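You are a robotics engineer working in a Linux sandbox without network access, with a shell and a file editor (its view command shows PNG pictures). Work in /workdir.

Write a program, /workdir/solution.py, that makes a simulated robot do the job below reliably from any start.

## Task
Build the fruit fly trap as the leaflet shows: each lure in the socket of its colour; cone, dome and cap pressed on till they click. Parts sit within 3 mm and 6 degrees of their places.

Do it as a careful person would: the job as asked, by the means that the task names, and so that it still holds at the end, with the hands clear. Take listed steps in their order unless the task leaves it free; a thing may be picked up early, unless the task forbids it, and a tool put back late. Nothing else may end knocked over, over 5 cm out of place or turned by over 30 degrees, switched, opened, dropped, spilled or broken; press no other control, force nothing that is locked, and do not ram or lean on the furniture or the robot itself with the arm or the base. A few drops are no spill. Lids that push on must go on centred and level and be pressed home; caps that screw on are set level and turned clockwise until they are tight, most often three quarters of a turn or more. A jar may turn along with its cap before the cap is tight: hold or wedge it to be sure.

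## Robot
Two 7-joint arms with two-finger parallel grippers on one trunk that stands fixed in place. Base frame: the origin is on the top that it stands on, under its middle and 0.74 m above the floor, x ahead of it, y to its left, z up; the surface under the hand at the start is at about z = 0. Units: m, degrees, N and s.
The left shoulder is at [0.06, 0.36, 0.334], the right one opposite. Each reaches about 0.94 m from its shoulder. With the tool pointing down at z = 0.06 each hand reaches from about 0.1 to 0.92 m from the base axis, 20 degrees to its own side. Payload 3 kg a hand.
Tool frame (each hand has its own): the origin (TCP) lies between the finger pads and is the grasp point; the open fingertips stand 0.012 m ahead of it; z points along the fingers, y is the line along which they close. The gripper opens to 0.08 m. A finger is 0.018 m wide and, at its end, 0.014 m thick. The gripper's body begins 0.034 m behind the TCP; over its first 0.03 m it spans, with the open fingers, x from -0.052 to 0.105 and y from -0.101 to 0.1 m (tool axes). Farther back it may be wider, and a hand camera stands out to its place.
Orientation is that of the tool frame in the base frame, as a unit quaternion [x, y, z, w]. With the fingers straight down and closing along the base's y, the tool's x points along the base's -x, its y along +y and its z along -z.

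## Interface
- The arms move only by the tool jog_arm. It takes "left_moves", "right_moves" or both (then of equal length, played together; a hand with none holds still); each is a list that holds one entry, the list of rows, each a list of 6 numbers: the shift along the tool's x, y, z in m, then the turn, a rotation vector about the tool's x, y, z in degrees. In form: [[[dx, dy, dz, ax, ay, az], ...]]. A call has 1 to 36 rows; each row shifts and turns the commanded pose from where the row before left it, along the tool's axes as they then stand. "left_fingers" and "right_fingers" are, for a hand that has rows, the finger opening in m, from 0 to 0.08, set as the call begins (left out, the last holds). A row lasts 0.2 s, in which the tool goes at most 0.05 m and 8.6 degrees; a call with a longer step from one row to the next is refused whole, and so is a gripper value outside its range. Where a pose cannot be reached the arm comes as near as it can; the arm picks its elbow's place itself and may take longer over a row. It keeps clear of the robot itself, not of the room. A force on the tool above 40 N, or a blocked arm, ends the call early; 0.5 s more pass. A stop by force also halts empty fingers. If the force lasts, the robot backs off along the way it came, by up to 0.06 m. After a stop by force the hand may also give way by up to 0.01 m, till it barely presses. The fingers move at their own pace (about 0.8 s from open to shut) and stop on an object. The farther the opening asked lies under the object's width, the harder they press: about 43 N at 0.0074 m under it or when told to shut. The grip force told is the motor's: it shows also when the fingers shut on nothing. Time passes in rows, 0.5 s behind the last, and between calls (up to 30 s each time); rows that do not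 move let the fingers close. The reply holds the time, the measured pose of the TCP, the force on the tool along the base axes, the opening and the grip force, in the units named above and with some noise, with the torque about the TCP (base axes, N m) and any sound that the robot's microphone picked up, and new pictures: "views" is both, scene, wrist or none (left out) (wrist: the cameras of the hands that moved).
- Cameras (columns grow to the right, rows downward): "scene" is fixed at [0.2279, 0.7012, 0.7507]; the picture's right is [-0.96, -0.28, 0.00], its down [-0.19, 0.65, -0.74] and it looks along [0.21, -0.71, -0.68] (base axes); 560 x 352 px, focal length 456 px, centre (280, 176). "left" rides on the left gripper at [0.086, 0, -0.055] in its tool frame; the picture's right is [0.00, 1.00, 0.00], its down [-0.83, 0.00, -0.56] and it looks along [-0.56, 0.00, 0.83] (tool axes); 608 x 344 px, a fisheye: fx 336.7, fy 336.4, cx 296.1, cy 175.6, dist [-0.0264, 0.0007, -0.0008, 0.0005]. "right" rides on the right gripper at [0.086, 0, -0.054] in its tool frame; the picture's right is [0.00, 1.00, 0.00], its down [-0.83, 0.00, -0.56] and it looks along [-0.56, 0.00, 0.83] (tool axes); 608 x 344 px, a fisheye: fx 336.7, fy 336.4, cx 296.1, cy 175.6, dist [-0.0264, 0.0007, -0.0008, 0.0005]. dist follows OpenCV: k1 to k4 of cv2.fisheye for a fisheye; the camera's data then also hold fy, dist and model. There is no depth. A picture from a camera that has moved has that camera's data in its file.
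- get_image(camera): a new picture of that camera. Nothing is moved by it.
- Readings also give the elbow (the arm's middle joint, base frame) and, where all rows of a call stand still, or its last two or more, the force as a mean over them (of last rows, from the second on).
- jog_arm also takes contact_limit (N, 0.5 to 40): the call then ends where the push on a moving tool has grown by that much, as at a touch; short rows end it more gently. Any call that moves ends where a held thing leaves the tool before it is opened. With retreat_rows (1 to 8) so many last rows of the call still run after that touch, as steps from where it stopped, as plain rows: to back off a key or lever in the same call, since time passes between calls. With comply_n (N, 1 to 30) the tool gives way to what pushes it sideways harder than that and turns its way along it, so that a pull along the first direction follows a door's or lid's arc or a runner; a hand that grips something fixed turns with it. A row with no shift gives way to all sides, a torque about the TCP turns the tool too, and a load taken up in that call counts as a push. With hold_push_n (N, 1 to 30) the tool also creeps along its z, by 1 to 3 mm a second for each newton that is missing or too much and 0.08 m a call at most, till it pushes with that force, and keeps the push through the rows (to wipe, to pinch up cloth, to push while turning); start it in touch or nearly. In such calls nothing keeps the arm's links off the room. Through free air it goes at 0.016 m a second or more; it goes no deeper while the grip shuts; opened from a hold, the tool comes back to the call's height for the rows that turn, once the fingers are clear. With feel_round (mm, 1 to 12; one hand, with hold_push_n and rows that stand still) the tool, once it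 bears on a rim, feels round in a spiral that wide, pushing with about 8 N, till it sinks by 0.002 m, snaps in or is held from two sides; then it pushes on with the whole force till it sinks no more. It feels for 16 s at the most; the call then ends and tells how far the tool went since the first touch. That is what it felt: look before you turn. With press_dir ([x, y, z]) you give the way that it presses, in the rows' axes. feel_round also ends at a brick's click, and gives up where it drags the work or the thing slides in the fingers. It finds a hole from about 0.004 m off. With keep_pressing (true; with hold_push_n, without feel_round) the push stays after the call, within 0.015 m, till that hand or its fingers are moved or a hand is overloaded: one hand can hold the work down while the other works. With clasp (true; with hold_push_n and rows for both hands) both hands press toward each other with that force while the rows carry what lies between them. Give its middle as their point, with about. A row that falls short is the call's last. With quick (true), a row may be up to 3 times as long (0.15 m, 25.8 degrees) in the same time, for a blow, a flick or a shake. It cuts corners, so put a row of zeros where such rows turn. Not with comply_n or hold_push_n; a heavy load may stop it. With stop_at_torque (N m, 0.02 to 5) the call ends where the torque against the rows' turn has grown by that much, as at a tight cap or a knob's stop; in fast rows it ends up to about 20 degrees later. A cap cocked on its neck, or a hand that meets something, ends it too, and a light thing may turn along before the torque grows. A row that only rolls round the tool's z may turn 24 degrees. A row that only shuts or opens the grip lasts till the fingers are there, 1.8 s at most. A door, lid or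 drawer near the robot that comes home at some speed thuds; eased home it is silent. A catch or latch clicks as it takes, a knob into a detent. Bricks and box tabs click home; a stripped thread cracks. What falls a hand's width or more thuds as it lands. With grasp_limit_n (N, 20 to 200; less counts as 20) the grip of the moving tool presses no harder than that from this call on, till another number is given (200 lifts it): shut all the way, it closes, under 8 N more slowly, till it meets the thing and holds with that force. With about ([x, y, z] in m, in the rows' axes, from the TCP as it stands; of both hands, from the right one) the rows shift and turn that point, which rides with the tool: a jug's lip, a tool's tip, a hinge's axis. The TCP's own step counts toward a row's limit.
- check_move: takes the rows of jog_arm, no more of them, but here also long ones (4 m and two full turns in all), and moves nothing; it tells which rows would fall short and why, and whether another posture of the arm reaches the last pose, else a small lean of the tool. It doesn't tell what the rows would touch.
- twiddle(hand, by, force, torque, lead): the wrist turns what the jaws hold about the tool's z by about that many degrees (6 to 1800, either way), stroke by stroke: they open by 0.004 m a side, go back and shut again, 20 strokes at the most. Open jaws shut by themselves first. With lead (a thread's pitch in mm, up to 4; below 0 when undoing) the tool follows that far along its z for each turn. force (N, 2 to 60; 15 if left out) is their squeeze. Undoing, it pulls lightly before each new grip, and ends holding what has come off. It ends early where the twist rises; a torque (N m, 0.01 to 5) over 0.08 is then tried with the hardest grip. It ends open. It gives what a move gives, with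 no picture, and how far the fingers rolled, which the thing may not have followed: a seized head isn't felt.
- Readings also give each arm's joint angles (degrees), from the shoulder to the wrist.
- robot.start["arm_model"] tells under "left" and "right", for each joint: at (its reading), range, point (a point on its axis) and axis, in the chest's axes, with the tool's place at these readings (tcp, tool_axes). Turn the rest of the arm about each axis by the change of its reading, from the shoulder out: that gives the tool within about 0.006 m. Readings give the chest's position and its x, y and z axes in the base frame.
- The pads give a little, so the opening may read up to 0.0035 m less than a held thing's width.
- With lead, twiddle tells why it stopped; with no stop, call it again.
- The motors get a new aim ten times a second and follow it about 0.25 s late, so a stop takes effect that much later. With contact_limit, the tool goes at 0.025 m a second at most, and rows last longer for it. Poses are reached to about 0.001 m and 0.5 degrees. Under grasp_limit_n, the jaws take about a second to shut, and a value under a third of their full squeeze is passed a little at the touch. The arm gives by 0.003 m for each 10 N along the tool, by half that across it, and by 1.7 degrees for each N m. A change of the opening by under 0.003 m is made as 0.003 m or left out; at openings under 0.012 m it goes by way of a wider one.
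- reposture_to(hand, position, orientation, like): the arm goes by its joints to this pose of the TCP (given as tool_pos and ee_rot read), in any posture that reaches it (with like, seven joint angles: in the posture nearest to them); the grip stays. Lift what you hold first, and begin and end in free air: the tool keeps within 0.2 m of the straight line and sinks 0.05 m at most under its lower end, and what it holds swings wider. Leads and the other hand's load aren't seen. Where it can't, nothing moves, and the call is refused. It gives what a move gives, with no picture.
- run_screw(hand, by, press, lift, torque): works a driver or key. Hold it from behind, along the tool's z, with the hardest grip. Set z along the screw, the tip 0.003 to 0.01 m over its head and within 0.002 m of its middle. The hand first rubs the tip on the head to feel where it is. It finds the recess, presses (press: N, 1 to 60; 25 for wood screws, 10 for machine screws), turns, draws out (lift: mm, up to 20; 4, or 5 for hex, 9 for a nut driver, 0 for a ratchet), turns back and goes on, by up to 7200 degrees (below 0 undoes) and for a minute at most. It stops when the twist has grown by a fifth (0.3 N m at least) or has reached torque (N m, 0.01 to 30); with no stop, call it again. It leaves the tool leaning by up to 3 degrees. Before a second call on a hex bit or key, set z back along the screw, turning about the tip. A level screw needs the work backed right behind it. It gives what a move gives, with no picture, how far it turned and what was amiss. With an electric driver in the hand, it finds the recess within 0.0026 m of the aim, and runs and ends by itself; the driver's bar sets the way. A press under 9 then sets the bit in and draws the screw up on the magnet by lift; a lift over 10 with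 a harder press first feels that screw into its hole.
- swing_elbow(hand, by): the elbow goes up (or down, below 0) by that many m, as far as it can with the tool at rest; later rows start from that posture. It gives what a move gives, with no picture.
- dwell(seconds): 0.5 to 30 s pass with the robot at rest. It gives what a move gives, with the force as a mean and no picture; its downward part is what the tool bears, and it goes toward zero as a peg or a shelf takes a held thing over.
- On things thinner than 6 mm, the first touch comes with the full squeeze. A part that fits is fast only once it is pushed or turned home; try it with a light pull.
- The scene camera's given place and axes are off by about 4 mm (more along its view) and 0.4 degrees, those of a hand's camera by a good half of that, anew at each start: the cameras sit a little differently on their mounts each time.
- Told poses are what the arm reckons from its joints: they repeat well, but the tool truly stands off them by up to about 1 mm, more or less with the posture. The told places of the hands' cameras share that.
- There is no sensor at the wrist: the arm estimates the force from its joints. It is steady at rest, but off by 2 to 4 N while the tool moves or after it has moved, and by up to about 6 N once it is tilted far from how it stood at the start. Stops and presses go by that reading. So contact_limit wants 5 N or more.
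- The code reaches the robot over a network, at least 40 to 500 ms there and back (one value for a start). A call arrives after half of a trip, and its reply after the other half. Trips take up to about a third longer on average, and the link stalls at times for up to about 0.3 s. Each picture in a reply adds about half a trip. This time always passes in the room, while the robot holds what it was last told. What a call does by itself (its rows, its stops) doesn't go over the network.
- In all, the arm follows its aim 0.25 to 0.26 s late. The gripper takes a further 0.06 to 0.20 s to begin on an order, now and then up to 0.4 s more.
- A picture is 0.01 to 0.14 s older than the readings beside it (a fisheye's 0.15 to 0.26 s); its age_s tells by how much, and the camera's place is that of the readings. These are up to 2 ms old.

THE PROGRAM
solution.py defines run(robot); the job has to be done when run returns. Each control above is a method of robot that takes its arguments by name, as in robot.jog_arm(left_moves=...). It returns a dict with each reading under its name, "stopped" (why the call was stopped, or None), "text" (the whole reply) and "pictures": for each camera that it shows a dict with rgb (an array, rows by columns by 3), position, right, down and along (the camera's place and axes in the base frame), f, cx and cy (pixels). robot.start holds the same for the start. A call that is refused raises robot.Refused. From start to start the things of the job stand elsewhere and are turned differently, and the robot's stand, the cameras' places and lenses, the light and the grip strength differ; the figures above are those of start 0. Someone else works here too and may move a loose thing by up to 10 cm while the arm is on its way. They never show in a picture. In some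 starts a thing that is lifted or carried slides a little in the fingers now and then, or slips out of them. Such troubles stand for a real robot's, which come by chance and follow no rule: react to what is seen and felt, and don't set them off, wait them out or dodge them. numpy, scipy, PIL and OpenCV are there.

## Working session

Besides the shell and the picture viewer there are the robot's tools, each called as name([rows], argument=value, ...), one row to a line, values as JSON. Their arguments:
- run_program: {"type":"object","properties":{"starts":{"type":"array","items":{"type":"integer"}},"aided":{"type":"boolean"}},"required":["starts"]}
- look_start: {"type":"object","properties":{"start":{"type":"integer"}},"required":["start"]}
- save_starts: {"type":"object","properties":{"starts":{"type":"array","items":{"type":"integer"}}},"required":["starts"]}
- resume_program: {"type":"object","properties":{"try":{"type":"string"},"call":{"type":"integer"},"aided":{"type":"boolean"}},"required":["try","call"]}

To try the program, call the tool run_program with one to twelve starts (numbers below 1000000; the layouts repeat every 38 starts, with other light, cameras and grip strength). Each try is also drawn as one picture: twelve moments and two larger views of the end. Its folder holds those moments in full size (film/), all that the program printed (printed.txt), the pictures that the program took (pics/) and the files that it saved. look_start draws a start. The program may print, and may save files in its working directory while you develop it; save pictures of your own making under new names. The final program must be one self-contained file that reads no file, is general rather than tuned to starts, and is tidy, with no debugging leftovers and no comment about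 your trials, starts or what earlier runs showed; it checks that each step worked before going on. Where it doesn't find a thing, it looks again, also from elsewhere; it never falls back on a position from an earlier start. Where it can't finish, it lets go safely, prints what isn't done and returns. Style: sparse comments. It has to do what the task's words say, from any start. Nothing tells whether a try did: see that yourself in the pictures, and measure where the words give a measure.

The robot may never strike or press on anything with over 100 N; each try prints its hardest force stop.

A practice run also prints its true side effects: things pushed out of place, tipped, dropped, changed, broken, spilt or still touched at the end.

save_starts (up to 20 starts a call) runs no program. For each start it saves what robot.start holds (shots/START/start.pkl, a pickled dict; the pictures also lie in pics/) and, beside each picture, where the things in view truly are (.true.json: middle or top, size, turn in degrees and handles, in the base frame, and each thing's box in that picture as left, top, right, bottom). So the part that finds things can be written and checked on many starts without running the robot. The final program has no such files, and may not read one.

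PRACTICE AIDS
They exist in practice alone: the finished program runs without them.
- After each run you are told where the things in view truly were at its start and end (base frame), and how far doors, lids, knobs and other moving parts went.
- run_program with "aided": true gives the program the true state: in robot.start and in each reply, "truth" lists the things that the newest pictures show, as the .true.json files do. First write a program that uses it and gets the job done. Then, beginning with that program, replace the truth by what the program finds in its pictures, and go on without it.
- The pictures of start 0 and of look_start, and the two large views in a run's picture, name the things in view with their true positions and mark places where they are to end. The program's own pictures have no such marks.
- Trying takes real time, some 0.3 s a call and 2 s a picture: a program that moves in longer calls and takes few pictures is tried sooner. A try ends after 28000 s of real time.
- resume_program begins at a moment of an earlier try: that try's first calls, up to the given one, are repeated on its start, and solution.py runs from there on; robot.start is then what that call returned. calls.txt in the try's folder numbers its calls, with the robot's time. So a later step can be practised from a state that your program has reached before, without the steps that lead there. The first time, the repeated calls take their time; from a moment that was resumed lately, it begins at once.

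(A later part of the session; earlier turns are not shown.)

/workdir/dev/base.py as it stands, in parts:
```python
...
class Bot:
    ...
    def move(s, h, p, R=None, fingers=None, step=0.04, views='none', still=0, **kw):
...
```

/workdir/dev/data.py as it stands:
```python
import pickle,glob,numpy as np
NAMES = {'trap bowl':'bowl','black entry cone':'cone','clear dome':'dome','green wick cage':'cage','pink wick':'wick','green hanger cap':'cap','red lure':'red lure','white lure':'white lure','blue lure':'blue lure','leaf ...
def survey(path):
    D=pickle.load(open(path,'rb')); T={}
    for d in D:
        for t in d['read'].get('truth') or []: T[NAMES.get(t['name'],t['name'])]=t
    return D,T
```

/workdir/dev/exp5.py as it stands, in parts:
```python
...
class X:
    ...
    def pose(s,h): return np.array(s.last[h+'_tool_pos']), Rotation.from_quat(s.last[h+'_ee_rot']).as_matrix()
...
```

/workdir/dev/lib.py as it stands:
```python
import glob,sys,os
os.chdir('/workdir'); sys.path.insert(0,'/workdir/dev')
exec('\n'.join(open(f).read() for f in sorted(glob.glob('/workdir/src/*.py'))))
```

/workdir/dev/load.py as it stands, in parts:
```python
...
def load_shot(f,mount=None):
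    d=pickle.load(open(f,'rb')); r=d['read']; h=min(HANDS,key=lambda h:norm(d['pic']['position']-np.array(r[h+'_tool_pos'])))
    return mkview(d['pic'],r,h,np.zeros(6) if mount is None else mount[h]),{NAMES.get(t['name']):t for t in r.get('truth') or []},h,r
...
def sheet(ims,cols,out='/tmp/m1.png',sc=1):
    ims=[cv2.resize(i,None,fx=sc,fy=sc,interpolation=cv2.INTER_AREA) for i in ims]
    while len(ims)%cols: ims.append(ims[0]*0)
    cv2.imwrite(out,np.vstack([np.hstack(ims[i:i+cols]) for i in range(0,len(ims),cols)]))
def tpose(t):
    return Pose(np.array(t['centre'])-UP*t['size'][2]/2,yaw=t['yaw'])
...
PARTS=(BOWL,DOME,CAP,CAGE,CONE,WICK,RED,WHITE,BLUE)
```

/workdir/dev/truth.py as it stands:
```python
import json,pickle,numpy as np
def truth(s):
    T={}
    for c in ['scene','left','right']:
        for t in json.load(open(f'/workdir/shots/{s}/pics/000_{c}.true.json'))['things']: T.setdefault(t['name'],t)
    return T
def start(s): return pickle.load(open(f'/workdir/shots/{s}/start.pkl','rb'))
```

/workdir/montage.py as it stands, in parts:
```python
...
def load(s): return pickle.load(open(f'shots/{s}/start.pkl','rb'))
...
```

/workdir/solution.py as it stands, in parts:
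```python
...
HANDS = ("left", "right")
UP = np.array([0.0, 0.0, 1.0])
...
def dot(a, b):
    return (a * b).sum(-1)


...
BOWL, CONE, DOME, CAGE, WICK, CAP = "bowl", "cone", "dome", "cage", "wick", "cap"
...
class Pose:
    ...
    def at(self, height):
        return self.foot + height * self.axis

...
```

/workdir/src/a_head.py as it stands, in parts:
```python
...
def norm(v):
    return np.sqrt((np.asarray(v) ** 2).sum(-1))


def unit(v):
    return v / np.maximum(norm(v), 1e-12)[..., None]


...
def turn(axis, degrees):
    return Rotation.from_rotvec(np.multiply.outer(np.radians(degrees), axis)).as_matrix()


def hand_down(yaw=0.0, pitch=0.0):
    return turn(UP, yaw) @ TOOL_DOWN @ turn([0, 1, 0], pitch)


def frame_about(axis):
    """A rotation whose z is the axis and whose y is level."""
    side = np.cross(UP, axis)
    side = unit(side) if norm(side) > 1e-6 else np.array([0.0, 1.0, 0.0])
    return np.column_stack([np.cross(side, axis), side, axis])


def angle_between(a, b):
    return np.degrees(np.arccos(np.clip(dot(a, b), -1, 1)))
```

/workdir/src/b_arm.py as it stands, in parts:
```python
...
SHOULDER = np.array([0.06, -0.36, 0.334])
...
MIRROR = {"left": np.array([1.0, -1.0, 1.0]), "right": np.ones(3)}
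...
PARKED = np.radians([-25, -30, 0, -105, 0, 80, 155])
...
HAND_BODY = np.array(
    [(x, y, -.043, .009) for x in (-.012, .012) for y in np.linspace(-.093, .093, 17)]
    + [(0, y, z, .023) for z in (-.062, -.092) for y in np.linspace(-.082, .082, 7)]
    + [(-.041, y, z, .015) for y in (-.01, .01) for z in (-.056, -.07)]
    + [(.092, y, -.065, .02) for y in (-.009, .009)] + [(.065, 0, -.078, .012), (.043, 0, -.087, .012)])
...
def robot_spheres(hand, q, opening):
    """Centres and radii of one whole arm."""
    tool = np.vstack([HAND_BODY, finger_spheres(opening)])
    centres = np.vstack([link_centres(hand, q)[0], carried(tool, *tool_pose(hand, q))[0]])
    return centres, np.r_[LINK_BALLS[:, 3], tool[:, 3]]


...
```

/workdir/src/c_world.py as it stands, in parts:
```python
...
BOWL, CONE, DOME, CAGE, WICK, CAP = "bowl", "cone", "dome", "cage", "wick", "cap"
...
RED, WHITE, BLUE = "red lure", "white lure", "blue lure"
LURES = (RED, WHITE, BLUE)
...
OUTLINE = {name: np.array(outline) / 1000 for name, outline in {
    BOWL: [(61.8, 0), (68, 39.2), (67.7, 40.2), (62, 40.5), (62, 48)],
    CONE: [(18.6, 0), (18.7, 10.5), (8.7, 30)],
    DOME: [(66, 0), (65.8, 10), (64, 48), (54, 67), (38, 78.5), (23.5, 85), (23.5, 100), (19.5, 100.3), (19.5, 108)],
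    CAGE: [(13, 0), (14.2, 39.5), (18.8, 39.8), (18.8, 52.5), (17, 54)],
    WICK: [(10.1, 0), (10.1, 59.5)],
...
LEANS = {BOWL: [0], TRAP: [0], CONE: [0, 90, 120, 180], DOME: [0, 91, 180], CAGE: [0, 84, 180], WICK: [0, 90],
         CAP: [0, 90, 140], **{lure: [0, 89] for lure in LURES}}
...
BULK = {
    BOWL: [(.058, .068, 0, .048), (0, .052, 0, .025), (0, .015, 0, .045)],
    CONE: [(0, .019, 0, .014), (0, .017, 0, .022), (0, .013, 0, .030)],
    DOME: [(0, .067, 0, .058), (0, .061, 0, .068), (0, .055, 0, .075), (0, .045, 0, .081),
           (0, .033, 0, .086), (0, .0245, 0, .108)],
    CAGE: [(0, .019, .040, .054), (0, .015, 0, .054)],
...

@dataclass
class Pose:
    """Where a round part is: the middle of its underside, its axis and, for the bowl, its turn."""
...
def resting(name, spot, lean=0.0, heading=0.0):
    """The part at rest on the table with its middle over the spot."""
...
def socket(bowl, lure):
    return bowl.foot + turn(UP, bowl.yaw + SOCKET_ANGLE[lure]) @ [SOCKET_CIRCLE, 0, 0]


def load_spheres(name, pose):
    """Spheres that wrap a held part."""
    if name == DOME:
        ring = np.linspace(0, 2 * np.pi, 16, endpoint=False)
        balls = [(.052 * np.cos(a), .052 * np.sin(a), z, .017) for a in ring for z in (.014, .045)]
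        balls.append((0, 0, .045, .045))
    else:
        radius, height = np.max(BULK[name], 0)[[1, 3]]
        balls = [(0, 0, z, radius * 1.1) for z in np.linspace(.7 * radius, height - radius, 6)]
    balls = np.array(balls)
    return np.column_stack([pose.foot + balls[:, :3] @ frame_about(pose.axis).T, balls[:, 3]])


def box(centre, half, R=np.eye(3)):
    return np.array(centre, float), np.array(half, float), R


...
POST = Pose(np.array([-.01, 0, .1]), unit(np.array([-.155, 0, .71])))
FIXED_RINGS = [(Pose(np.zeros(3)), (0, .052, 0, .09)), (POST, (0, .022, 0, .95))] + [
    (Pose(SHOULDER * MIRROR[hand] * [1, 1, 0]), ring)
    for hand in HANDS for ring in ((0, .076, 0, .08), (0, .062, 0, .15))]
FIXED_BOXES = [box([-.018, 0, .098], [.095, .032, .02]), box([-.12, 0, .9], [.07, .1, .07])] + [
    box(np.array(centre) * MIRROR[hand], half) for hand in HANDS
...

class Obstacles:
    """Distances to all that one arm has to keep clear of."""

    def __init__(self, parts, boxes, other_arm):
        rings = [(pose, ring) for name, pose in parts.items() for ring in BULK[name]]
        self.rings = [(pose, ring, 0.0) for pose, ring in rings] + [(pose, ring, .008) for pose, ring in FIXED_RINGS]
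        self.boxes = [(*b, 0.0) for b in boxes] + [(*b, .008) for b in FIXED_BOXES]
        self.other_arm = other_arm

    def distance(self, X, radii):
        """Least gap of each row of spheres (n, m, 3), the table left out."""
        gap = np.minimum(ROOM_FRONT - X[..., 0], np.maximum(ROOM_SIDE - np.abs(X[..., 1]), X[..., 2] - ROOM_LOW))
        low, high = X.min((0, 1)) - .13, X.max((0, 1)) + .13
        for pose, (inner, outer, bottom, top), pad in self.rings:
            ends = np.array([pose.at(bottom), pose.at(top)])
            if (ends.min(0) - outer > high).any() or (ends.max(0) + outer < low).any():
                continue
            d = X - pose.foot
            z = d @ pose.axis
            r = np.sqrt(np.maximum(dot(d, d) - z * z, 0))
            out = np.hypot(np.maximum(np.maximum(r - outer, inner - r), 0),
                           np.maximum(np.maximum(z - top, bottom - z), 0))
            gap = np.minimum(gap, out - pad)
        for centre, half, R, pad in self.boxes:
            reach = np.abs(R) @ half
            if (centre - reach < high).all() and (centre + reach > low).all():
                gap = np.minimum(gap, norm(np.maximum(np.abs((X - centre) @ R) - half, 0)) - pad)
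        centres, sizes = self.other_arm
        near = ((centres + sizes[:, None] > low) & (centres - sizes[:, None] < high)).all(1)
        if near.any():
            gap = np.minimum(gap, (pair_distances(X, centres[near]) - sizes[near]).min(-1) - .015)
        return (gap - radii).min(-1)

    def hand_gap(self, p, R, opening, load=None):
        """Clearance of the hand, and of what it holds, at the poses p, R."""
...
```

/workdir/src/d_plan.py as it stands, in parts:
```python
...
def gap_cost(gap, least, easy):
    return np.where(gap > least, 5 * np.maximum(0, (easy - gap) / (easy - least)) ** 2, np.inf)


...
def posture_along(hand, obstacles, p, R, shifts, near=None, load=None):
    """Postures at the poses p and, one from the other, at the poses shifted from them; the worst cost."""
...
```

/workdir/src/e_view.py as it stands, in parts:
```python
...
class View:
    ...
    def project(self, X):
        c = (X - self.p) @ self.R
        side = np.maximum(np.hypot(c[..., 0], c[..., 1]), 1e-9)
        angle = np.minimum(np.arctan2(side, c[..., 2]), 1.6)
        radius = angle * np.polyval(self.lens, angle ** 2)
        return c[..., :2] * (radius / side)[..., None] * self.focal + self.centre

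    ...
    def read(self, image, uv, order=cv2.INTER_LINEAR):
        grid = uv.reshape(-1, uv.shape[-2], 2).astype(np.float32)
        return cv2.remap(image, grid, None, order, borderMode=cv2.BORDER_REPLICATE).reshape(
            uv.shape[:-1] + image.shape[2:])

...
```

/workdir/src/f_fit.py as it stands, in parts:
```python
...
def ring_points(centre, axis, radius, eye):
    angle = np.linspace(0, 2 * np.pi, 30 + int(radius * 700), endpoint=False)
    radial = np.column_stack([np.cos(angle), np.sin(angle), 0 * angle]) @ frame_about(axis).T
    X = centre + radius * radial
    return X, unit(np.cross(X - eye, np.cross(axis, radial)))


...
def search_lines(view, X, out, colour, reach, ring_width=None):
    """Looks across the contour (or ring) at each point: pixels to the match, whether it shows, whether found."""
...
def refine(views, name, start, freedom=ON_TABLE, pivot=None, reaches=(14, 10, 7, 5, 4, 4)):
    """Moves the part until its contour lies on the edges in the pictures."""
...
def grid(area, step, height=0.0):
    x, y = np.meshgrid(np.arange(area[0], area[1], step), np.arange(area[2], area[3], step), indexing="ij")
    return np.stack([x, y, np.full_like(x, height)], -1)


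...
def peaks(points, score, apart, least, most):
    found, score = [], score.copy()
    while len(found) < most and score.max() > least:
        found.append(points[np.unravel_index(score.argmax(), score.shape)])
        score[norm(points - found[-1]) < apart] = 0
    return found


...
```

```bash
cd /workdir && cat dev/t2.py; cat dev/t.py; python - <<'E'
import pickle
d=pickle.load(open('runs/007_start7/'+__import__('os').listdir('runs/007_start7')[0],'rb')) if 0 else None
import glob
f=sorted(glob.glob('runs/007_start7/*.pkl'))[0]
d=pickle.load(open(f,'rb')); print(f); print(d['read']['text']); print({k:v for k,v in d['read'].items() if k not in('text','truth')}); print({k:v for k,v in d['pic'].items() if k!='rgb'})
E
```

```text
exec(open('/workdir/dev/load.py').read())
ims=[]
M={'left':np.array([ 0.5,2.,-5.6,-1.6,1.3,-2.4])/1000,'right':np.array([1.,3.7,3.1,3.1,1.8,-3.1])/1000}
for f,n in [('cone_over',BOWL),('cone_near',BOWL),('red lure_near',BOWL),('white lure_near',BOWL),('blue lure_near',BOWL),('dome_over',BOWL),('dome_near',BOWL),('dome_done',TRAP),('../007_start7/wick_near',TRAP),('dome_hover2',DOME),('dome_grip',DOME),('cone_grip',CONE),('white lure_grip',WHITE),('../007_start7/cap_grip',CAP),('../007_start7/cage_grip',CAGE),('../007_start7/wick_grip',WICK),('cone_hover2',CONE),('../007_start7/cap_over',TRAP)]:
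    v,T,h,r=load_shot(f'runs/006_start7/{f}.pkl',M); t=T[BOWL if n==TRAP else n]; held=f.split('/')[-1].split('_')[0]
    if n in (BOWL,TRAP) and 'done' not in f: v.shade(part_points(held,tpose(T[held])))
    ft=refine([v],n,tpose(t)); print(f,h,'%.2f'%ft.score,((ft.pose.foot-tpose(t).foot)[:2]*1000).round(1),round(ft.pose.yaw-t['yaw'],1)); ims.append(overlay(v,n,ft.pose))
sheet(ims,6)
exec(open('/workdir/dev/load.py').read())
import time
for f in sorted(glob.glob('runs/008_*/survey.pkl')):
    V,T,M=load_survey(f); t=time.time(); L=find_leaflet(V); c,h,R=L[0]; foot=c-R@[.012,0,.161]; hd=np.degrees(np.arctan2(-R[0,1],R[1,1]))
    tl=T['leaflet']; e=turn(UP,tl['yaw']+90).T@(foot-np.array(tl['centre']))
    P={}; S={}
    for n in (BOWL,DOME,CAP,CAGE,WICK,RED,BLUE,CONE,WHITE):
        for v in V: v.shade([box_points(*b) for b in L]+[c for m,p in P.items() for c in part_points(m,p)])
        ft=seek(V,n); P[n]=ft.pose; S[n]=ft.score
        if n==BLUE: P=calibrate(V,P,shader(P),4)
    P=calibrate(V,P,shader(P),2); S={n:refine(shader(P)(V,n),n,P[n],reaches=(4,)).score for n in P}
    print(f[9:16],(e[:2]*1000).round(),(hd-tl['yaw']-90).round(1),'%.0fs'%(time.time()-t),' '.join('%s %.2f %.1f%s'%(n[:4],S[n],norm((middle(n,P[n])-T[n]['centre'])[:2])*1000,'' if P[n].axis[2]>.99 else ' TILT') for n in P),'yaw %.1f'%((P[BOWL].yaw-T[BOWL]['yaw']+180)%360-180))
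runs/007_start7/cage_done.pkl
time: 287.1
left_tool_pos: [0.3947, 0.5153, 0.629]
left_ee_rot: [0.0, 0.999, 0.017, 0.038]
left_ft_force: [0.3, -2.7, 0.8]
left_mean force: [0.28, -2.7, 0.79]
left_ft_torque: [0.4, 0.21, -0.2]
left_grip_width: 0.0293
left_finger_force: 0.1
left_joint angles: [-23.4, -29.9, -1.0, 104.9, -0.5, 100.2, -24.4]
left_elbow: [-0.0189, 0.327, 0.6489]
right_tool_pos: [0.2378, -0.0152, 0.2366]
right_ee_rot: [0.867, 0.498, -0.003, 0.002]
right_ft_force: [-2.2, -0.2, -2.4]
right_mean force: [-2.08, -0.1, -2.31]
right_ft_torque: [0.06, -0.2, 0.13]
right_grip_width: 0.0505
right_finger_force: 0.0
right_joint angles: [63.7, -19.4, -1.0, 154.7, -0.4, 45.0, -176.7]
right_elbow: [0.0493, -0.3849, 0.6602]
right joints allow a turn about the tool's z of: [340.0, -40.0]
chest position: [0.0, 0.0001, 0.334]
chest axes: [[1.0, 0.0, 0.0], [0.0, 1.0, 0.0], [0.0, 0.0, 1.0]]
stops so far: 2, the hardest at 45 N
{'stopped': None, 'time': 287.1, 'left_tool_pos': [0.3947, 0.5153, 0.629], 'left_ee_rot': [0.0, 0.999, 0.017, 0.038], 'left_ft_force': [0.3, -2.7, 0.8], 'left_mean force': [0.28, -2.7, 0.79], 'left_ft_torque': [0.4, 0.21, -0.2], 'left_grip_width': 0.0293, 'left_finger_force': 0.1, 'left_joint angles': [-23.4, -29.9, -1.0, 104.9, -0.5, 100.2, -24.4], 'left_elbow': [-0.0189, 0.327, 0.6489], 'right_tool_pos': [0.2378, -0.0152, 0.2366], 'right_ee_rot': [0.867, 0.498, -0.003, 0.002], 'right_ft_force': [-2.2, -0.2, -2.4], 'right_mean force': [-2.08, -0.1, -2.31], 'right_ft_torque': [0.06, -0.2, 0.13], 'right_grip_width': 0.0505, 'right_finger_force': 0.0, 'right_joint angles': [63.7, -19.4, -1.0, 154.7, -0.4, 45.0, -176.7], 'right_elbow': [0.0493, -0.3849, 0.6602], "right joints allow a turn about the tool's z of": [340.0, -40.0], 'chest position': [0.0, 0.0001, 0.334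], 'chest axes': [[1.0, 0.0, 0.0], [0.0, 1.0, 0.0], [0.0, 0.0, 1.0]], 'stops so far': '2, the hardest at 45 N'}
{'position': array([0.2818, 0.0595, 0.2906]), 'right': array([ 0.8632, -0.5047, -0.0016]), 'down': array([-0.4146, -0.7109,  0.5682]), 'along': array([-0.2879, -0.4898, -0.8229]), 'f': 336.7, 'cx': 296.1, 'cy': 175.6, 'fy': 336.4, 'dist': array([-0.0264,  0.0007, -0.0008,  0.0005]), 'model': 'fisheye', 'age_s': 0.224}
```

```bash
cd /workdir && cat > dev/t3.py <<'E'
exec(open('/workdir/dev/load.py').read())
ims=[]
for f in ['006_start7/dome_over','006_start7/dome_near','006_start7/dome_done','007_start7/wick_near','006_start7/red lure_near','006_start7/cone_near']:
    v,T,h,r=load_shot(f'runs/{f}.pkl'); ims.append(np.clip(v.rgb[:,:,::-1]*1.2,0,255).astype(np.uint8))
sheet(ims,2)
E
python dev/t3.py
```

```text
(no output)
```

View /tmp/m1.png

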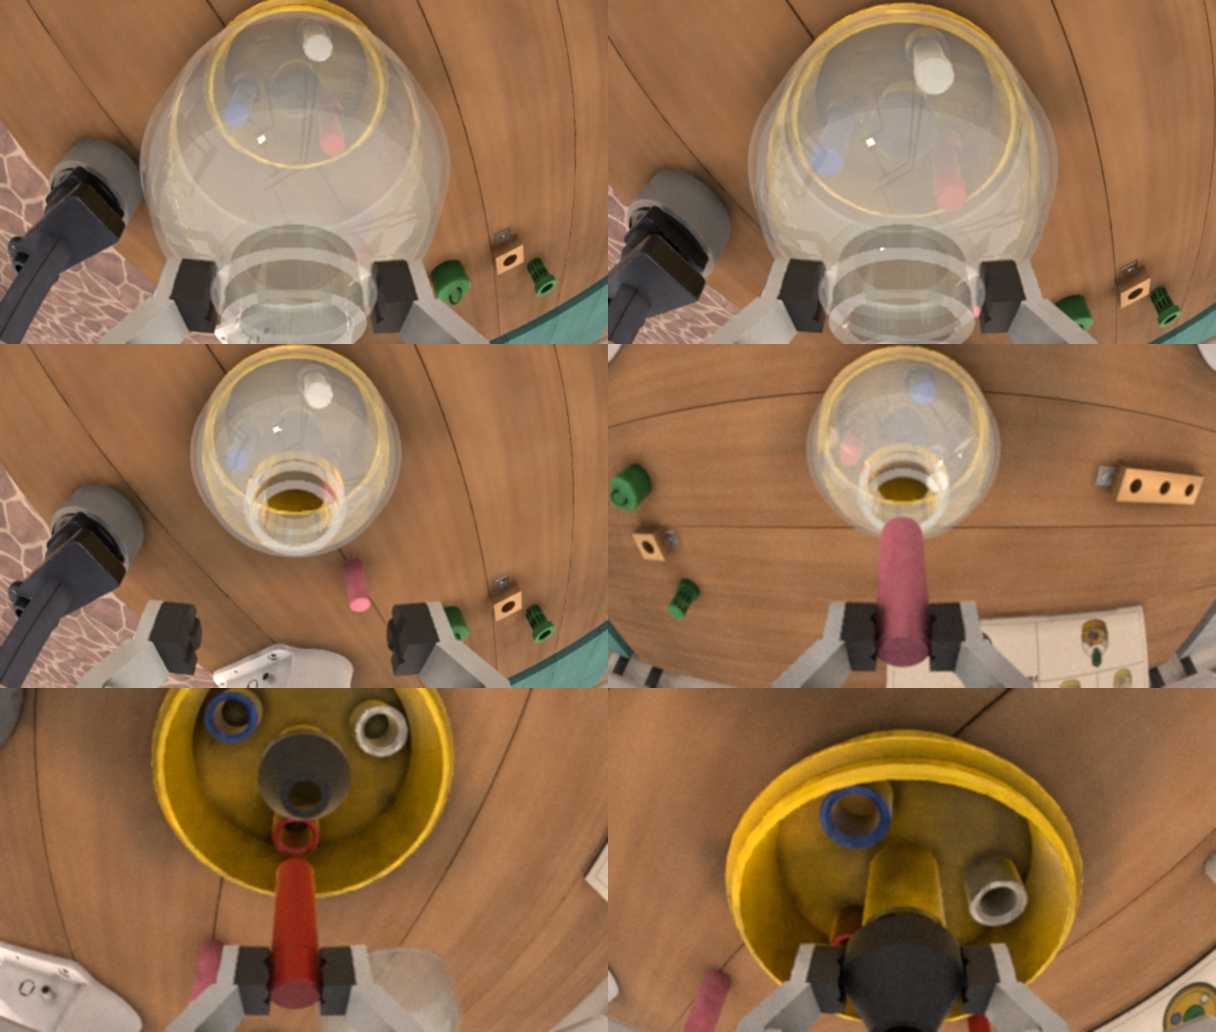

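```bash
cd /workdir && cat > dev/t3.py <<'E'
exec(open('/workdir/dev/load.py').read())
M={'left':np.array([ 0.5,2.,-5.6,-1.6,1.3,-2.4])/1000,'right':np.array([1.,3.7,3.1,3.1,1.8,-3.1])/1000}
ims=[]
for f in ['006_start7/dome_over','006_start7/dome_near','006_start7/dome_touch','006_start7/dome_done']:
    v,T,h,r=load_shot(f'runs/{f}.pkl',M); ims.append(cv2.cvtColor(np.clip(v.maps[BOWL]*100,0,255).astype(np.uint8),cv2.COLOR_GRAY2BGR))
    t=tpose(T[BOWL]); X,out=ring_points(t.at(BOWL_RIM[1]),t.axis,BOWL_RIM[0],v.p); off,sh,hit=search_lines(v,X,out,BOWL,5,.0025); print(f,sh.mean(),hit.mean(),off[hit].round(1))
    for u in v.project(X): cv2.circle(ims[-1],tuple(u.round().astype(int)),0,(0,0,255))
    ft=refine([v],BOWL,t); print('%.2f'%ft.score,((ft.pose.foot-t.foot)[:2]*1000).round(1))
sheet(ims,2)
E
python dev/t3.py
```

```text
006_start7/dome_over 1.0 0.875 [ 1.1  0.9  0.8  0.9  3.9  3.   2.2  2.1  1.6  1.6  1.4  1.6  1.9  2.3
 -0.1 -0.4 -0.8 -0.8 -1.1 -1.3 -0.3 -0.7 -0.4 -0.7 -0.9 -0.7 -0.4 -0.3
 -0.4 -0.2 -0.1 -0.6 -1.4 -1.5 -1.4 -1.1 -1.3 -1.1 -1.  -0.5 -0.3 -0.3
 -0.5 -0.4 -0.1  0.2  0.7  1.   0.5  1.2  1.1  1.1  0.8  0.7  0.6  1.1
  0.7  0.4  1.   1.4  0.7  0.4  1.1]
0.40 [0.9 0.2]
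006_start7/dome_near 1.0 0.8055555555555556 [ 0.9  1.9  1.8  1.8  1.7  1.1  1.1  1.   1.1  0.7  0.2  0.2 -0.3 -0.4
 -0.6 -0.3 -0.8 -0.9 -0.8 -1.1 -1.4 -2.2 -1.3 -1.4 -1.3 -1.8 -1.3 -1.4
 -1.4 -0.2  0.4  0.2 -0.3 -0.9 -1.  -0.9 -1.4 -1.8 -1.5 -1.5 -1.1 -1.5
 -0.3  0.5  0.4  0.9  0.8  1.2  1.   1.6  1.1  1.1  1.4  1.5  1.7  1.
  1.7  0.9]
0.40 [ 0.9 -0.2]
006_start7/dome_touch 1.0 0.6944444444444444 [ 3.   3.3  2.6  3.1  2.7  2.5  3.   1.3  1.1  1.1  0.1 -0.6 -1.  -0.8
 -0.8 -1.4 -1.7 -3.3 -3.4 -2.  -2.6 -2.3 -2.1 -1.5 -1.1 -0.4 -1.7 -2.
 -2.4 -2.2 -1.9 -1.8 -1.3 -0.8 -0.4 -0.4 -0.2  1.7  1.3  1.5  1.5  1.9
  2.3  2.5  2.4  2.8  3.1  3.9  3.2  3. ]
0.37 [ 1.6 -0.5]
006_start7/dome_done 1.0 0.6944444444444444 [ 1.2 -0.1  0.5  1.4  1.6  1.8  1.5  1.3  1.4  1.4  1.1  0.6  0.6  0.3
  0.4  0.1  0.2 -0.3 -0.8 -0.7 -1.  -1.8 -2.1 -2.1 -1.7 -0.1  0.   0.1
 -0.5 -0.2 -0.8 -1.2 -1.2 -1.9 -1.6 -1.6 -1.3 -0.9 -0.6 -1.  -0.2  0.2
  1.5  1.   1.1  1.9  2.2  2.1  2.1  1.9]
0.39 [1.1 0.1]
```

View /tmp/m1.png

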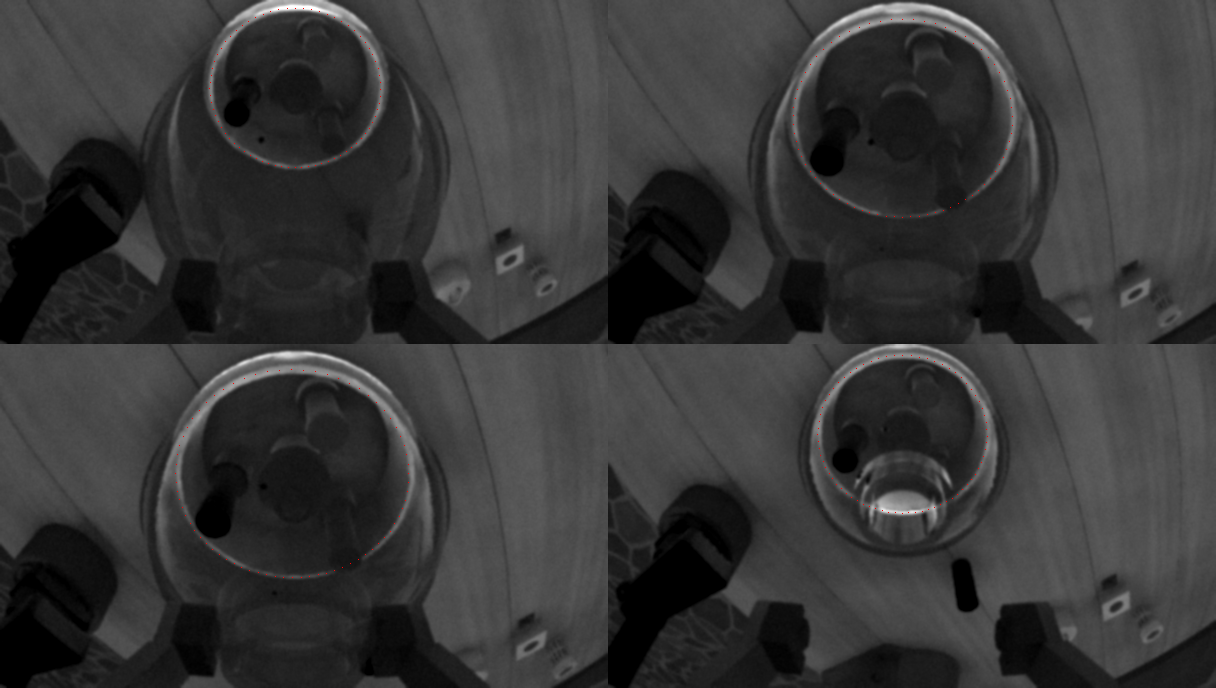

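```bash
cd /workdir && cat > src/d_tgrasp.py <<'E'
# ---------------------------------------------------------------- choosing grasps

# Where on its axis a part is held: from its top, from its side and from its foot.
HOLD = {CONE: (.0135, .006, .001), DOME: (.1, .0925, .09), CAGE: (.052, .047, .004), WICK: (.059, .048, .004),
        CAP: (.03, .02, .006), **{lure: (.06, .057, .004) for lure in LURES}}
# The leans at which a part may be let go on the table, with what each costs.
SET_DOWN = {name: [(0, 0), (LEANS[name][1], 40)] for name in HOLD}
for squat in (CONE, CAP):
    SET_DOWN[squat] += [(12, 4), (24, 8), (36, 16)]
SPINS = np.arange(0, 360, 15.0)
PITCHES = np.arange(-168, 181, 12.0)
HOVER, LIFT, STEEPEST = 0.07, 0.06, 74
EASY, RELAY = 7.0, 7.0


@dataclass
class Grip:
    held: Pose  # in the tool's frame
    width: float

    def pitch(self):
        return np.degrees(np.arctan2(self.held.axis[0], -self.held.axis[2]))

    def tool_at(self, pose, spin):
        R = frame_about(pose.axis) @ hand_down(spin, self.pitch())
        return pose.foot - R @ self.held.foot, R

    def tool_near(self, pose, R):
        """The tool pose that puts the part at the pose with the least turn from R."""
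        axis = R @ self.held.axis
        R = turn(unit(np.cross(axis, pose.axis)), angle_between(axis, pose.axis)) @ R
        return pose.foot - R @ self.held.foot, R


@dataclass
class Reach:
    """A way for a hand to take a part from a pose, or to leave it there."""
    cost: float = np.inf
    hand: str = None
    grip: Grip = None
    pose: Pose = None
    R: np.ndarray = None
    behind: np.ndarray = None  # the posture drawn back along the fingers
    above: np.ndarray = None  # the posture straight above


def tip_depth(tilt):
    return .012 * np.cos(np.radians(tilt)) + .009 * np.abs(np.sin(np.radians(tilt)))


def grips(name, pose, pitches):
    lean, found = angle_between(pose.axis, UP), []
    top, side, foot = HOLD[name]
    for pitch in pitches:
        tilt, steep = abs(lean - abs(pitch)), abs(pitch)
        if tilt > STEEPEST:
            continue
        height, band = side, side
        if steep < 50 and lean < 45:
            height = top + tip_depth(pitch) - .012
        elif steep > 130 and lean > 135:
            height = band = foot
        axis = hand_down(0, pitch).T @ UP
        aside = max(0, tip_depth(tilt) + .0012 - pose.at(height)[2]) if 45 < lean < 135 else 0
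        outward = unit(UP - axis * axis[2])
        held = Pose(aside * outward - height * axis, axis)
        body = Obstacles.to_part(HAND_BODY[:, :3], held, BULK[name]) - HAND_BODY[:, 3]
        if body.min() > .002:
            found.append(Grip(held, 2 * np.interp(band, *OUTLINE[name].T[::-1])))
    return found


def reaches(hand, obstacles, choices, poses, rise, margin, tilt_scale=45, near=None):
    """For each grip, the best way to have the part at one of the poses."""
    options = [(i, pose, p, R) for i, grip in enumerate(choices) for pose in poses
               for p, R in zip(*grip.tool_at(pose, SPINS if len(poses) == 1 else np.array([0, 180])))
               if angle_between(R[:, 2], -UP) < STEEPEST + 1]
    best = [Reach()] * len(choices)
    if not options:
        return best
    index, _, p, R = (np.array(column) for column in zip(*options))
    cost = (angle_between(R[..., 2], -UP) / tilt_scale) ** 2
    for width in {grip.width for grip in choices}:
        rows = np.flatnonzero([choices[i].width == width for i in index])
        if len(rows):
            back = -R[rows, :, 2]
            gaps = [obstacles.hand_gap(p[rows] + shift, R[rows], width + margin)
                    for shift in (0, .02 * back, .045 * back, HOVER * back, .03 * UP, rise * UP)]
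            sunk = p[rows, 2] - np.abs(R[rows, 2]) @ [.009, (width + margin) / 2 + .01, .012]
            cost[rows] += gap_cost(np.min(gaps, 0), .002, .014) + np.where(sunk > (0 if len(poses) == 1 else -.005),
                                                                           0, np.inf)
    rows = np.flatnonzero(np.isfinite(cost))
    if len(rows):
        near = None if near is None else np.tile(near, (len(rows), 1))
        chain, strain = posture_along(hand, obstacles, p[rows], R[rows], [-HOVER * R[rows, :, 2], rise * UP], near)
        for row, total, behind, above in zip(rows, cost[rows] + strain, *chain[1:]):
            i, pose = options[row][:2]
            if total < best[i].cost:
                best[i] = Reach(total, hand, choices[i], pose, R[row], behind, above)
    return best


def table_poses(name, spot, lean):
    return [resting(name, spot, lean, heading) for heading in (SPINS if lean else [0])]


def free_spots(obstacles, name):
    points = grid((.26, .53, -.42, .43), .02, .02)
    room = obstacles.distance(points.reshape(-1, 1, 3), 0).reshape(points.shape[:2]) - OUTLINE[name][:, 0].max()
    merit = np.minimum(room, .09) - .1 * np.abs(points[..., 0] - .38) - .03 * np.abs(points[..., 1])
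    return peaks(points, merit * (room > .03), .11, 0, 7)


def plan_move(name, pose, seat, rise, obstacles):
    """How to take the part, and where on the table to leave it first if it cannot go straight to its seat."""
    def takes(start, pitches):
        choices = grips(name, start, pitches)
        return [take for hand in HANDS for take in reaches(hand, obstacles[hand], choices, [start], LIFT, PICK_MARGIN)
                if np.isfinite(take.cost)]

    def cheapest(starts, poses, *limits):
        pairs = []
        for hand in HANDS:
            own = [take for take in starts if take.hand == hand]
            pairs += zip(own, reaches(hand, obstacles[hand], [take.grip for take in own], poses, *limits))
        return min(((a.cost + b.cost, a, b) for a, b in pairs), key=lambda move: move[0], default=(np.inf, None, None))

    for pitches in ([0], PITCHES):
        starts = takes(pose, pitches)
        total, take, _ = cheapest(starts, [seat], rise, RELEASE_MARGIN, 14)
        if total < EASY / 2 + EASY / 2 * (len(pitches) > 1):
            return total, take, None
    best = total, take, None
    for spot in free_spots(obstacles[HANDS[0]], name) if starts else []:
        onward = RELAY + cheapest(takes(resting(name, spot), [0]), [seat], rise, RELEASE_MARGIN, 14)[0]
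        onward += 3 * norm(spot - pose.foot)
        for lean, penalty in SET_DOWN[name]:
            if onward + penalty < best[0] and (lean == 0 or lean < angle_between(pose.axis, UP) - 30):
                total, take, leave = cheapest(starts, table_poses(name, spot, lean), LIFT, PICK_MARGIN)
                best = min(best, (total + onward + penalty, take, leave), key=lambda move: move[0])
    return best

E
python - <<'E'
import re
s=open('/workdir/src/c_world.py').read()
old=s[s.index("        for pose, (inner, outer, bottom, top), pad in self.rings:"):s.index("        for centre, half, R, pad in self.boxes:")]
new='''        for pose, rings, pad in self.rings:
            _, outer, _, top = np.max(rings, 0)
            ends = np.array([pose.foot, pose.at(top)])
            if (ends.min(0) - outer < high).all() and (ends.max(0) + outer > low).all():
                gap = np.minimum(gap, ring_distance(X, pose, rings) - pad)
'''
s=s.replace(old,new)
old=s[s.index("        rings = [(pose, ring) for name"):s.index("        self.boxes = [(*b, 0.0)")]
s=s.replace(old,'''        self.rings = [(pose, BULK[name], 0.0) for name, pose in parts.items()] + [(*r, .008) for r in FIXED_RINGS]
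''')
old=s[s.index("FIXED_RINGS = "):s.index("FIXED_BOXES = ")]
s=s.replace(old,'''FIXED_RINGS = [(Pose(np.zeros(3)), [(0, .052, 0, .09)]), (POST, [(0, .022, 0, .95)])] + [
    (Pose(SHOULDER * MIRROR[hand] * [1, 1, 0]), [(0, .076, 0, .08), (0, .062, 0, .15)]) for hand in HANDS]
''')
s=s.replace('''class Obstacles:
''','''def ring_distance(X, pose, rings):
    d = X - pose.foot
    z = d @ pose.axis
    r = np.sqrt(np.maximum(dot(d, d) - z * z, 0))
    return np.min([np.hypot(np.maximum(np.maximum(r - outer, inner - r), 0),
                            np.maximum(np.maximum(z - top, bottom - z), 0)) for inner, outer, bottom, top in rings], 0)


class Obstacles:
''')
s=s.replace('''@dataclass
class Pose:''','''# How high each part's foot is in the finished trap, where it can first touch, and where it clears the rest.
SEAT, MOUTH, OVER = ({name: heights[i] for name, heights in {
    CONE: (.034, .045, .08), DOME: (.04, .048, .095), CAGE: (.1085, .148, .178), WICK: (.111, .163, .19),
    CAP: (.14, .171, .2), **{lure: (.004, .025, .088) for lure in LURES}}.items()} for i in range(3))


@dataclass
class Pose:''')
s=s.replace('''def load_spheres(''','''def seat_of(name, bowl):
    return Pose((socket(bowl, name) if name in LURES else bowl.foot) + SEAT[name] * UP)


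def load_spheres(''')
open('/workdir/src/c_world.py','w').write(s)
s=open('/workdir/src/d_tgrasp.py').read()
s=s.replace("Obstacles.to_part(","ring_distance(").replace("EASY, RELAY = 7.0, 7.0","PICK_MARGIN, RELEASE_MARGIN = 0.022, 0.012  # how much wider than the part the fingers open\nEASY, RELAY = 7.0, 7.0")
open('/workdir/src/d_tgrasp.py','w').write(s)
E
cat > dev/tplan.py <<'E'
exec(open('/workdir/dev/load.py').read())
from truth import truth
import time
def leaflet_boxes(t):
    flat=turn(UP,t['yaw']+90); foot=np.array([*t['centre'][:2],0])+flat@[-.0965,0,0]; face=flat@turn([0,1,0],LEAFLET_LEAN); W=LEAFLET_HALF_WIDTH
    return [box(foot+face@[.012,0,.161],[.015,W+.004,.166],face),box(foot+flat@[.1,0,0],[.1,W+.006,.004],flat),box(foot+flat@[.15,0,.045],[.05,W+.004,.045],flat),box(foot+flat@[.175,0,.11],[.025,W+.004,.11],flat)]
def layout(s):
    T={NAMES.get(n):t for n,t in truth(s).items()}
    return {n:tpose(T[n]) for n in PARTS if n in T}, leaflet_boxes(T['leaflet']) if 'leaflet' in T else []
def obst(P,B,n): return {h:Obstacles({m:p for m,p in P.items() if m!=n},B,robot_spheres(HANDS[h=='left'],PARKED,.08)) for h in HANDS}
if __name__=='__main__':
  for s in map(int,sys.argv[1:]):
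    P,B=layout(s); out=[]; t=time.time()
    if BOWL not in P: print(s,'no bowl'); continue
    bowl=P[BOWL]
    for n in (CONE,RED,WHITE,BLUE,DOME,CAGE,WICK,CAP):
        seat=seat_of(n,bowl)
        if n in P:
            txt=n[:4]
            for k in range(4):
                c,take,leave=plan_move(n,P[n],seat,OVER[n]-SEAT[n],obst(P,B,n))
                if take is None or not np.isfinite(c): txt+=' FAIL%s'%P[n].foot[:2]; break
                txt+=' %s%d:%.0f'%(take.hand[0],round(take.grip.pitch()),c)
                if leave is None: break
                P[n]=leave.pose; txt+='>'
            out.append(txt)
        P[n]=seat
    print(s,bowl.foot[:2],'%.0fs'%(time.time()-t),' | '.join(out),flush=True)
E
export OMP_NUM_THREADS=1; (python dev/tplan.py $(seq 0 18) > /tmp/a.txt 2>&1 &  python dev/tplan.py $(seq 19 37) > /tmp/b.txt 2>&1; wait); cat /tmp/a.txt /tmp/b.txt
```

```text
0 [0.255 0.109] 4s cone r0:1 | red  r-24:6 | whit r0:3 | blue r0:2 | dome l0:1 | cage l-24:7 | wick FAIL[ 0.292 -0.267] | cap r0:1
1 [0.361 0.201] 4s cone r24:5 | red  r-24:6 | whit l12:4 | blue l0:3 | dome r0:1 | cage l12:5 | wick FAIL[ 0.431 -0.019] | cap r0:1
2 [ 0.214 -0.043] 3s red  l0:3 | whit l0:3 | blue r0:3 | dome l0:1 | cage l0:5 | wick FAIL[ 0.424 -0.091] | cap r0:1
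3 [0.153 0.135] 4s cone r0:2 | red  r12:3 | whit r0:3 | blue r0:3 | dome r0:1 | cage r12:7 | wick FAIL[ 0.274 -0.251] | cap r0:3
4 [ 0.533 -0.203] 4s cone r0:3 | red  r-24:6 | whit r0:3 | blue r0:3 | dome l12:1 | cage r0:5 | wick FAIL[ 0.316 -0.322] | cap l0:1
5 [0.227 0.009] 3s cone r0:1 | red  l0:3 | whit l-12:3 | blue r0:3 | dome l0:0 | cage r0:5 | wick FAIL[ 0.298 -0.336] | cap r0:1
6 [0.184 0.143] 7s cone r-24:5 | red  r-24:6 | whit r0:3 | blue r-48:18> r-12:3 | dome r0:1 | cage l24:8 | wick FAIL[0.369 0.047] | cap r0:1
7 [ 0.237 -0.015] 3s cone l0:1 | red  l0:3 | whit r0:3 | blue r0:3 | dome l0:1 | cage r0:5 | wick FAIL[ 0.212 -0.183] | cap l12:2
8 [ 0.463 -0.235] 4s red  l0:3 | whit l-12:3 | blue r0:3 | dome l-24:4 | cage l24:8 | wick FAIL[ 0.394 -0.108] | cap r0:1
9 [0.166 0.032] 5s cone r0:1 | red  r48:16 | whit l12:5 | blue r-12:2 | dome r0:1 | cage l-12:5 | wick FAIL[ 0.239 -0.177] | cap r0:1
10 [0.299 0.076] 5s cone r0:1 | red  r-12:3 | whit r0:3 | blue r0:3 | dome l0:0 | cage l0:5 | wick FAIL[ 0.176 -0.085] | cap r-24:7
11 [0.296 0.174] 4s cone r-12:2 | red  r0:2 | whit l12:4 | dome r0:0 | cage l12:5 | wick FAIL[ 0.182 -0.045] | cap r0:1
12 [0.263 0.081] 7s cone r0:1 | red  r36:11 | blue r12:3 | dome l12:1 | cage l0:5 | wick FAIL[ 0.439 -0.098] | cap r0:1
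13 [ 0.175 -0.077] 5s cone l0:1 | red  l0:3 | whit l-12:4 | blue l0:3 | dome r36:9 | cage l0:5 | wick FAIL[ 0.343 -0.113] | cap l0:2
14 [0.358 0.018] 2s cone r0:1 | red  r0:2 | whit r0:3 | blue r0:3 | dome l0:1 | wick FAIL[ 0.467 -0.041] | cap r0:1
15 [ 0.207 -0.08 ] 2s cone r-12:3 | red  l0:2 | whit l0:3 | blue l0:2 | dome l-24:5 | cap r0:1
16 [ 0.487 -0.282] 3s cone l0:1 | red  r0:3 | whit l0:3 | blue l0:3 | dome l-24:4 | cage l-12:5 | wick FAIL[ 0.422 -0.125] | cap l0:1
17 [ 0.364 -0.027] 4s cone r0:1 | red  l24:4 | whit r12:3 | blue r0:3 | dome r24:7 | cage r0:5 | wick FAIL[ 0.164 -0.261] | cap l0:1
18 [0.161 0.056] 7s cone r0:1 | red  r12:4 | whit r0:4 | blue l36:13 | dome l12:2 | cage l24:8 | wick FAIL[ 0.21  -0.426] | cap r0:1
19 [ 0.308 -0.014] 3s cone r-12:2 | red  r0:3 | whit r0:3 | blue l0:3 | dome l0:0 | cage r-12:6 | wick FAIL[ 0.18 -0.24] | cap r0:1
20 [ 0.213 -0.02 ] 6s cone r0:2 | red  l24:7 | whit r-12:4 | blue r12:3 | dome l0:0 | cage l-24:8 | wick FAIL[0.461 0.082] | cap r0:1
21 [0.179 0.171] 4s cone r0:2 | red  r0:2 | whit r0:3 | blue r12:3 | dome r0:3 | cage r0:5 | wick FAIL[ 0.44  -0.191] | cap l24:5
22 [0.221 0.095] 3s cone r0:1 | red  r0:3 | dome r0:1 | cage l-12:6 | wick FAIL[ 0.454 -0.198] | cap r0:1
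23 [0.429 0.453] 4s cone l0:1 | red  l0:3 | whit l12:5 | blue r-24:8 | dome l0:1 | cage l0:5 | wick FAIL[ 0.243 -0.15 ] | cap l0:1
24 [0.196 0.052] 4s cone r0:1 | red  r0:3 | whit r0:3 | blue r-12:4 | dome l0:3 | cage r0:5 | wick FAIL[ 0.342 -0.191] | cap r0:1
25 [0.472 0.127] 4s cone r0:1 | red  r0:3 | whit l12:4 | blue r0:3 | dome l0:2 | cage l0:5 | wick FAIL[ 0.331 -0.184] | cap r12:1
26 [0.404 0.318] 4s cone r0:1 | red  r0:3 | whit l0:3 | blue r-12:3 | dome r0:0 | cage r36:13 | wick FAIL[ 0.114 -0.056] | cap r0:1
27 [0.412 0.518] 4s cone l0:1 | red  l0:2 | whit l12:3 | blue l24:6 | dome l12:2 | cage l0:5 | wick FAIL[ 0.43  -0.183] | cap l0:1
28 [0.312 0.024] 2s cone r0:1 | whit l0:3 | blue r0:3 | dome l0:0 | cage l0:5 | wick FAIL[ 0.134 -0.514] | cap l0:1
29 [0.364 0.045] 1s cone r0:1 | red  l0:3 | whit r0:3 | blue r0:3 | dome r0:0 | cage r0:5 | cap r0:1
30 [0.429 0.172] 3s cone r0:2 | red  r0:2 | whit r0:2 | blue r-12:2 | dome l0:0 | cage l0:5 | wick FAIL[ 0.281 -0.389] | cap l0:1
31 [ 0.356 -0.096] 6s cone r0:1 | red  r-12:3 | whit l12:3 | blue r24:7 | dome l-12:3 | cage r0:5 | wick FAIL[ 0.121 -0.076] | cap l0:1
32 [0.214 0.042] 3s cone r0:1 | red  r0:3 | whit r0:3 | blue r0:3 | dome l0:1 | cage r0:5 | wick FAIL[ 0.469 -0.227] | cap r0:1
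33 [ 0.217 -0.04 ] 3s cone l0:1 | red  l0:3 | whit l0:3 | blue r0:3 | dome l0:0 | cage l-12:9 | wick FAIL[ 0.13  -0.183] | cap r0:2
34 [0.376 0.118] 4s cone l-12:5 | red  l-12:14 | whit r0:3 | blue r0:3 | dome r0:0 | wick FAIL[ 0.353 -0.115] | cap r0:1
35 [0.161 0.073] 5s cone r0:1 | red  r0:3 | whit r-12:4 | blue r12:3 | dome l0:2 | cage r0:5 | wick FAIL[ 0.385 -0.292] | cap r0:1
36 [0.312 0.235] 4s cone r0:1 | red  r0:3 | whit l12:5 | blue r0:3 | dome r0:0 | cage l-24:8 | wick FAIL[0.376 0.065] | cap r0:1
37 [ 0.226 -0.054] 4s cone l0:1 | red  r0:3 | whit r-12:3 | blue r0:3 | dome r0:1 | cage l-12:5 | wick FAIL[ 0.342 -0.289] | cap l0:1
```

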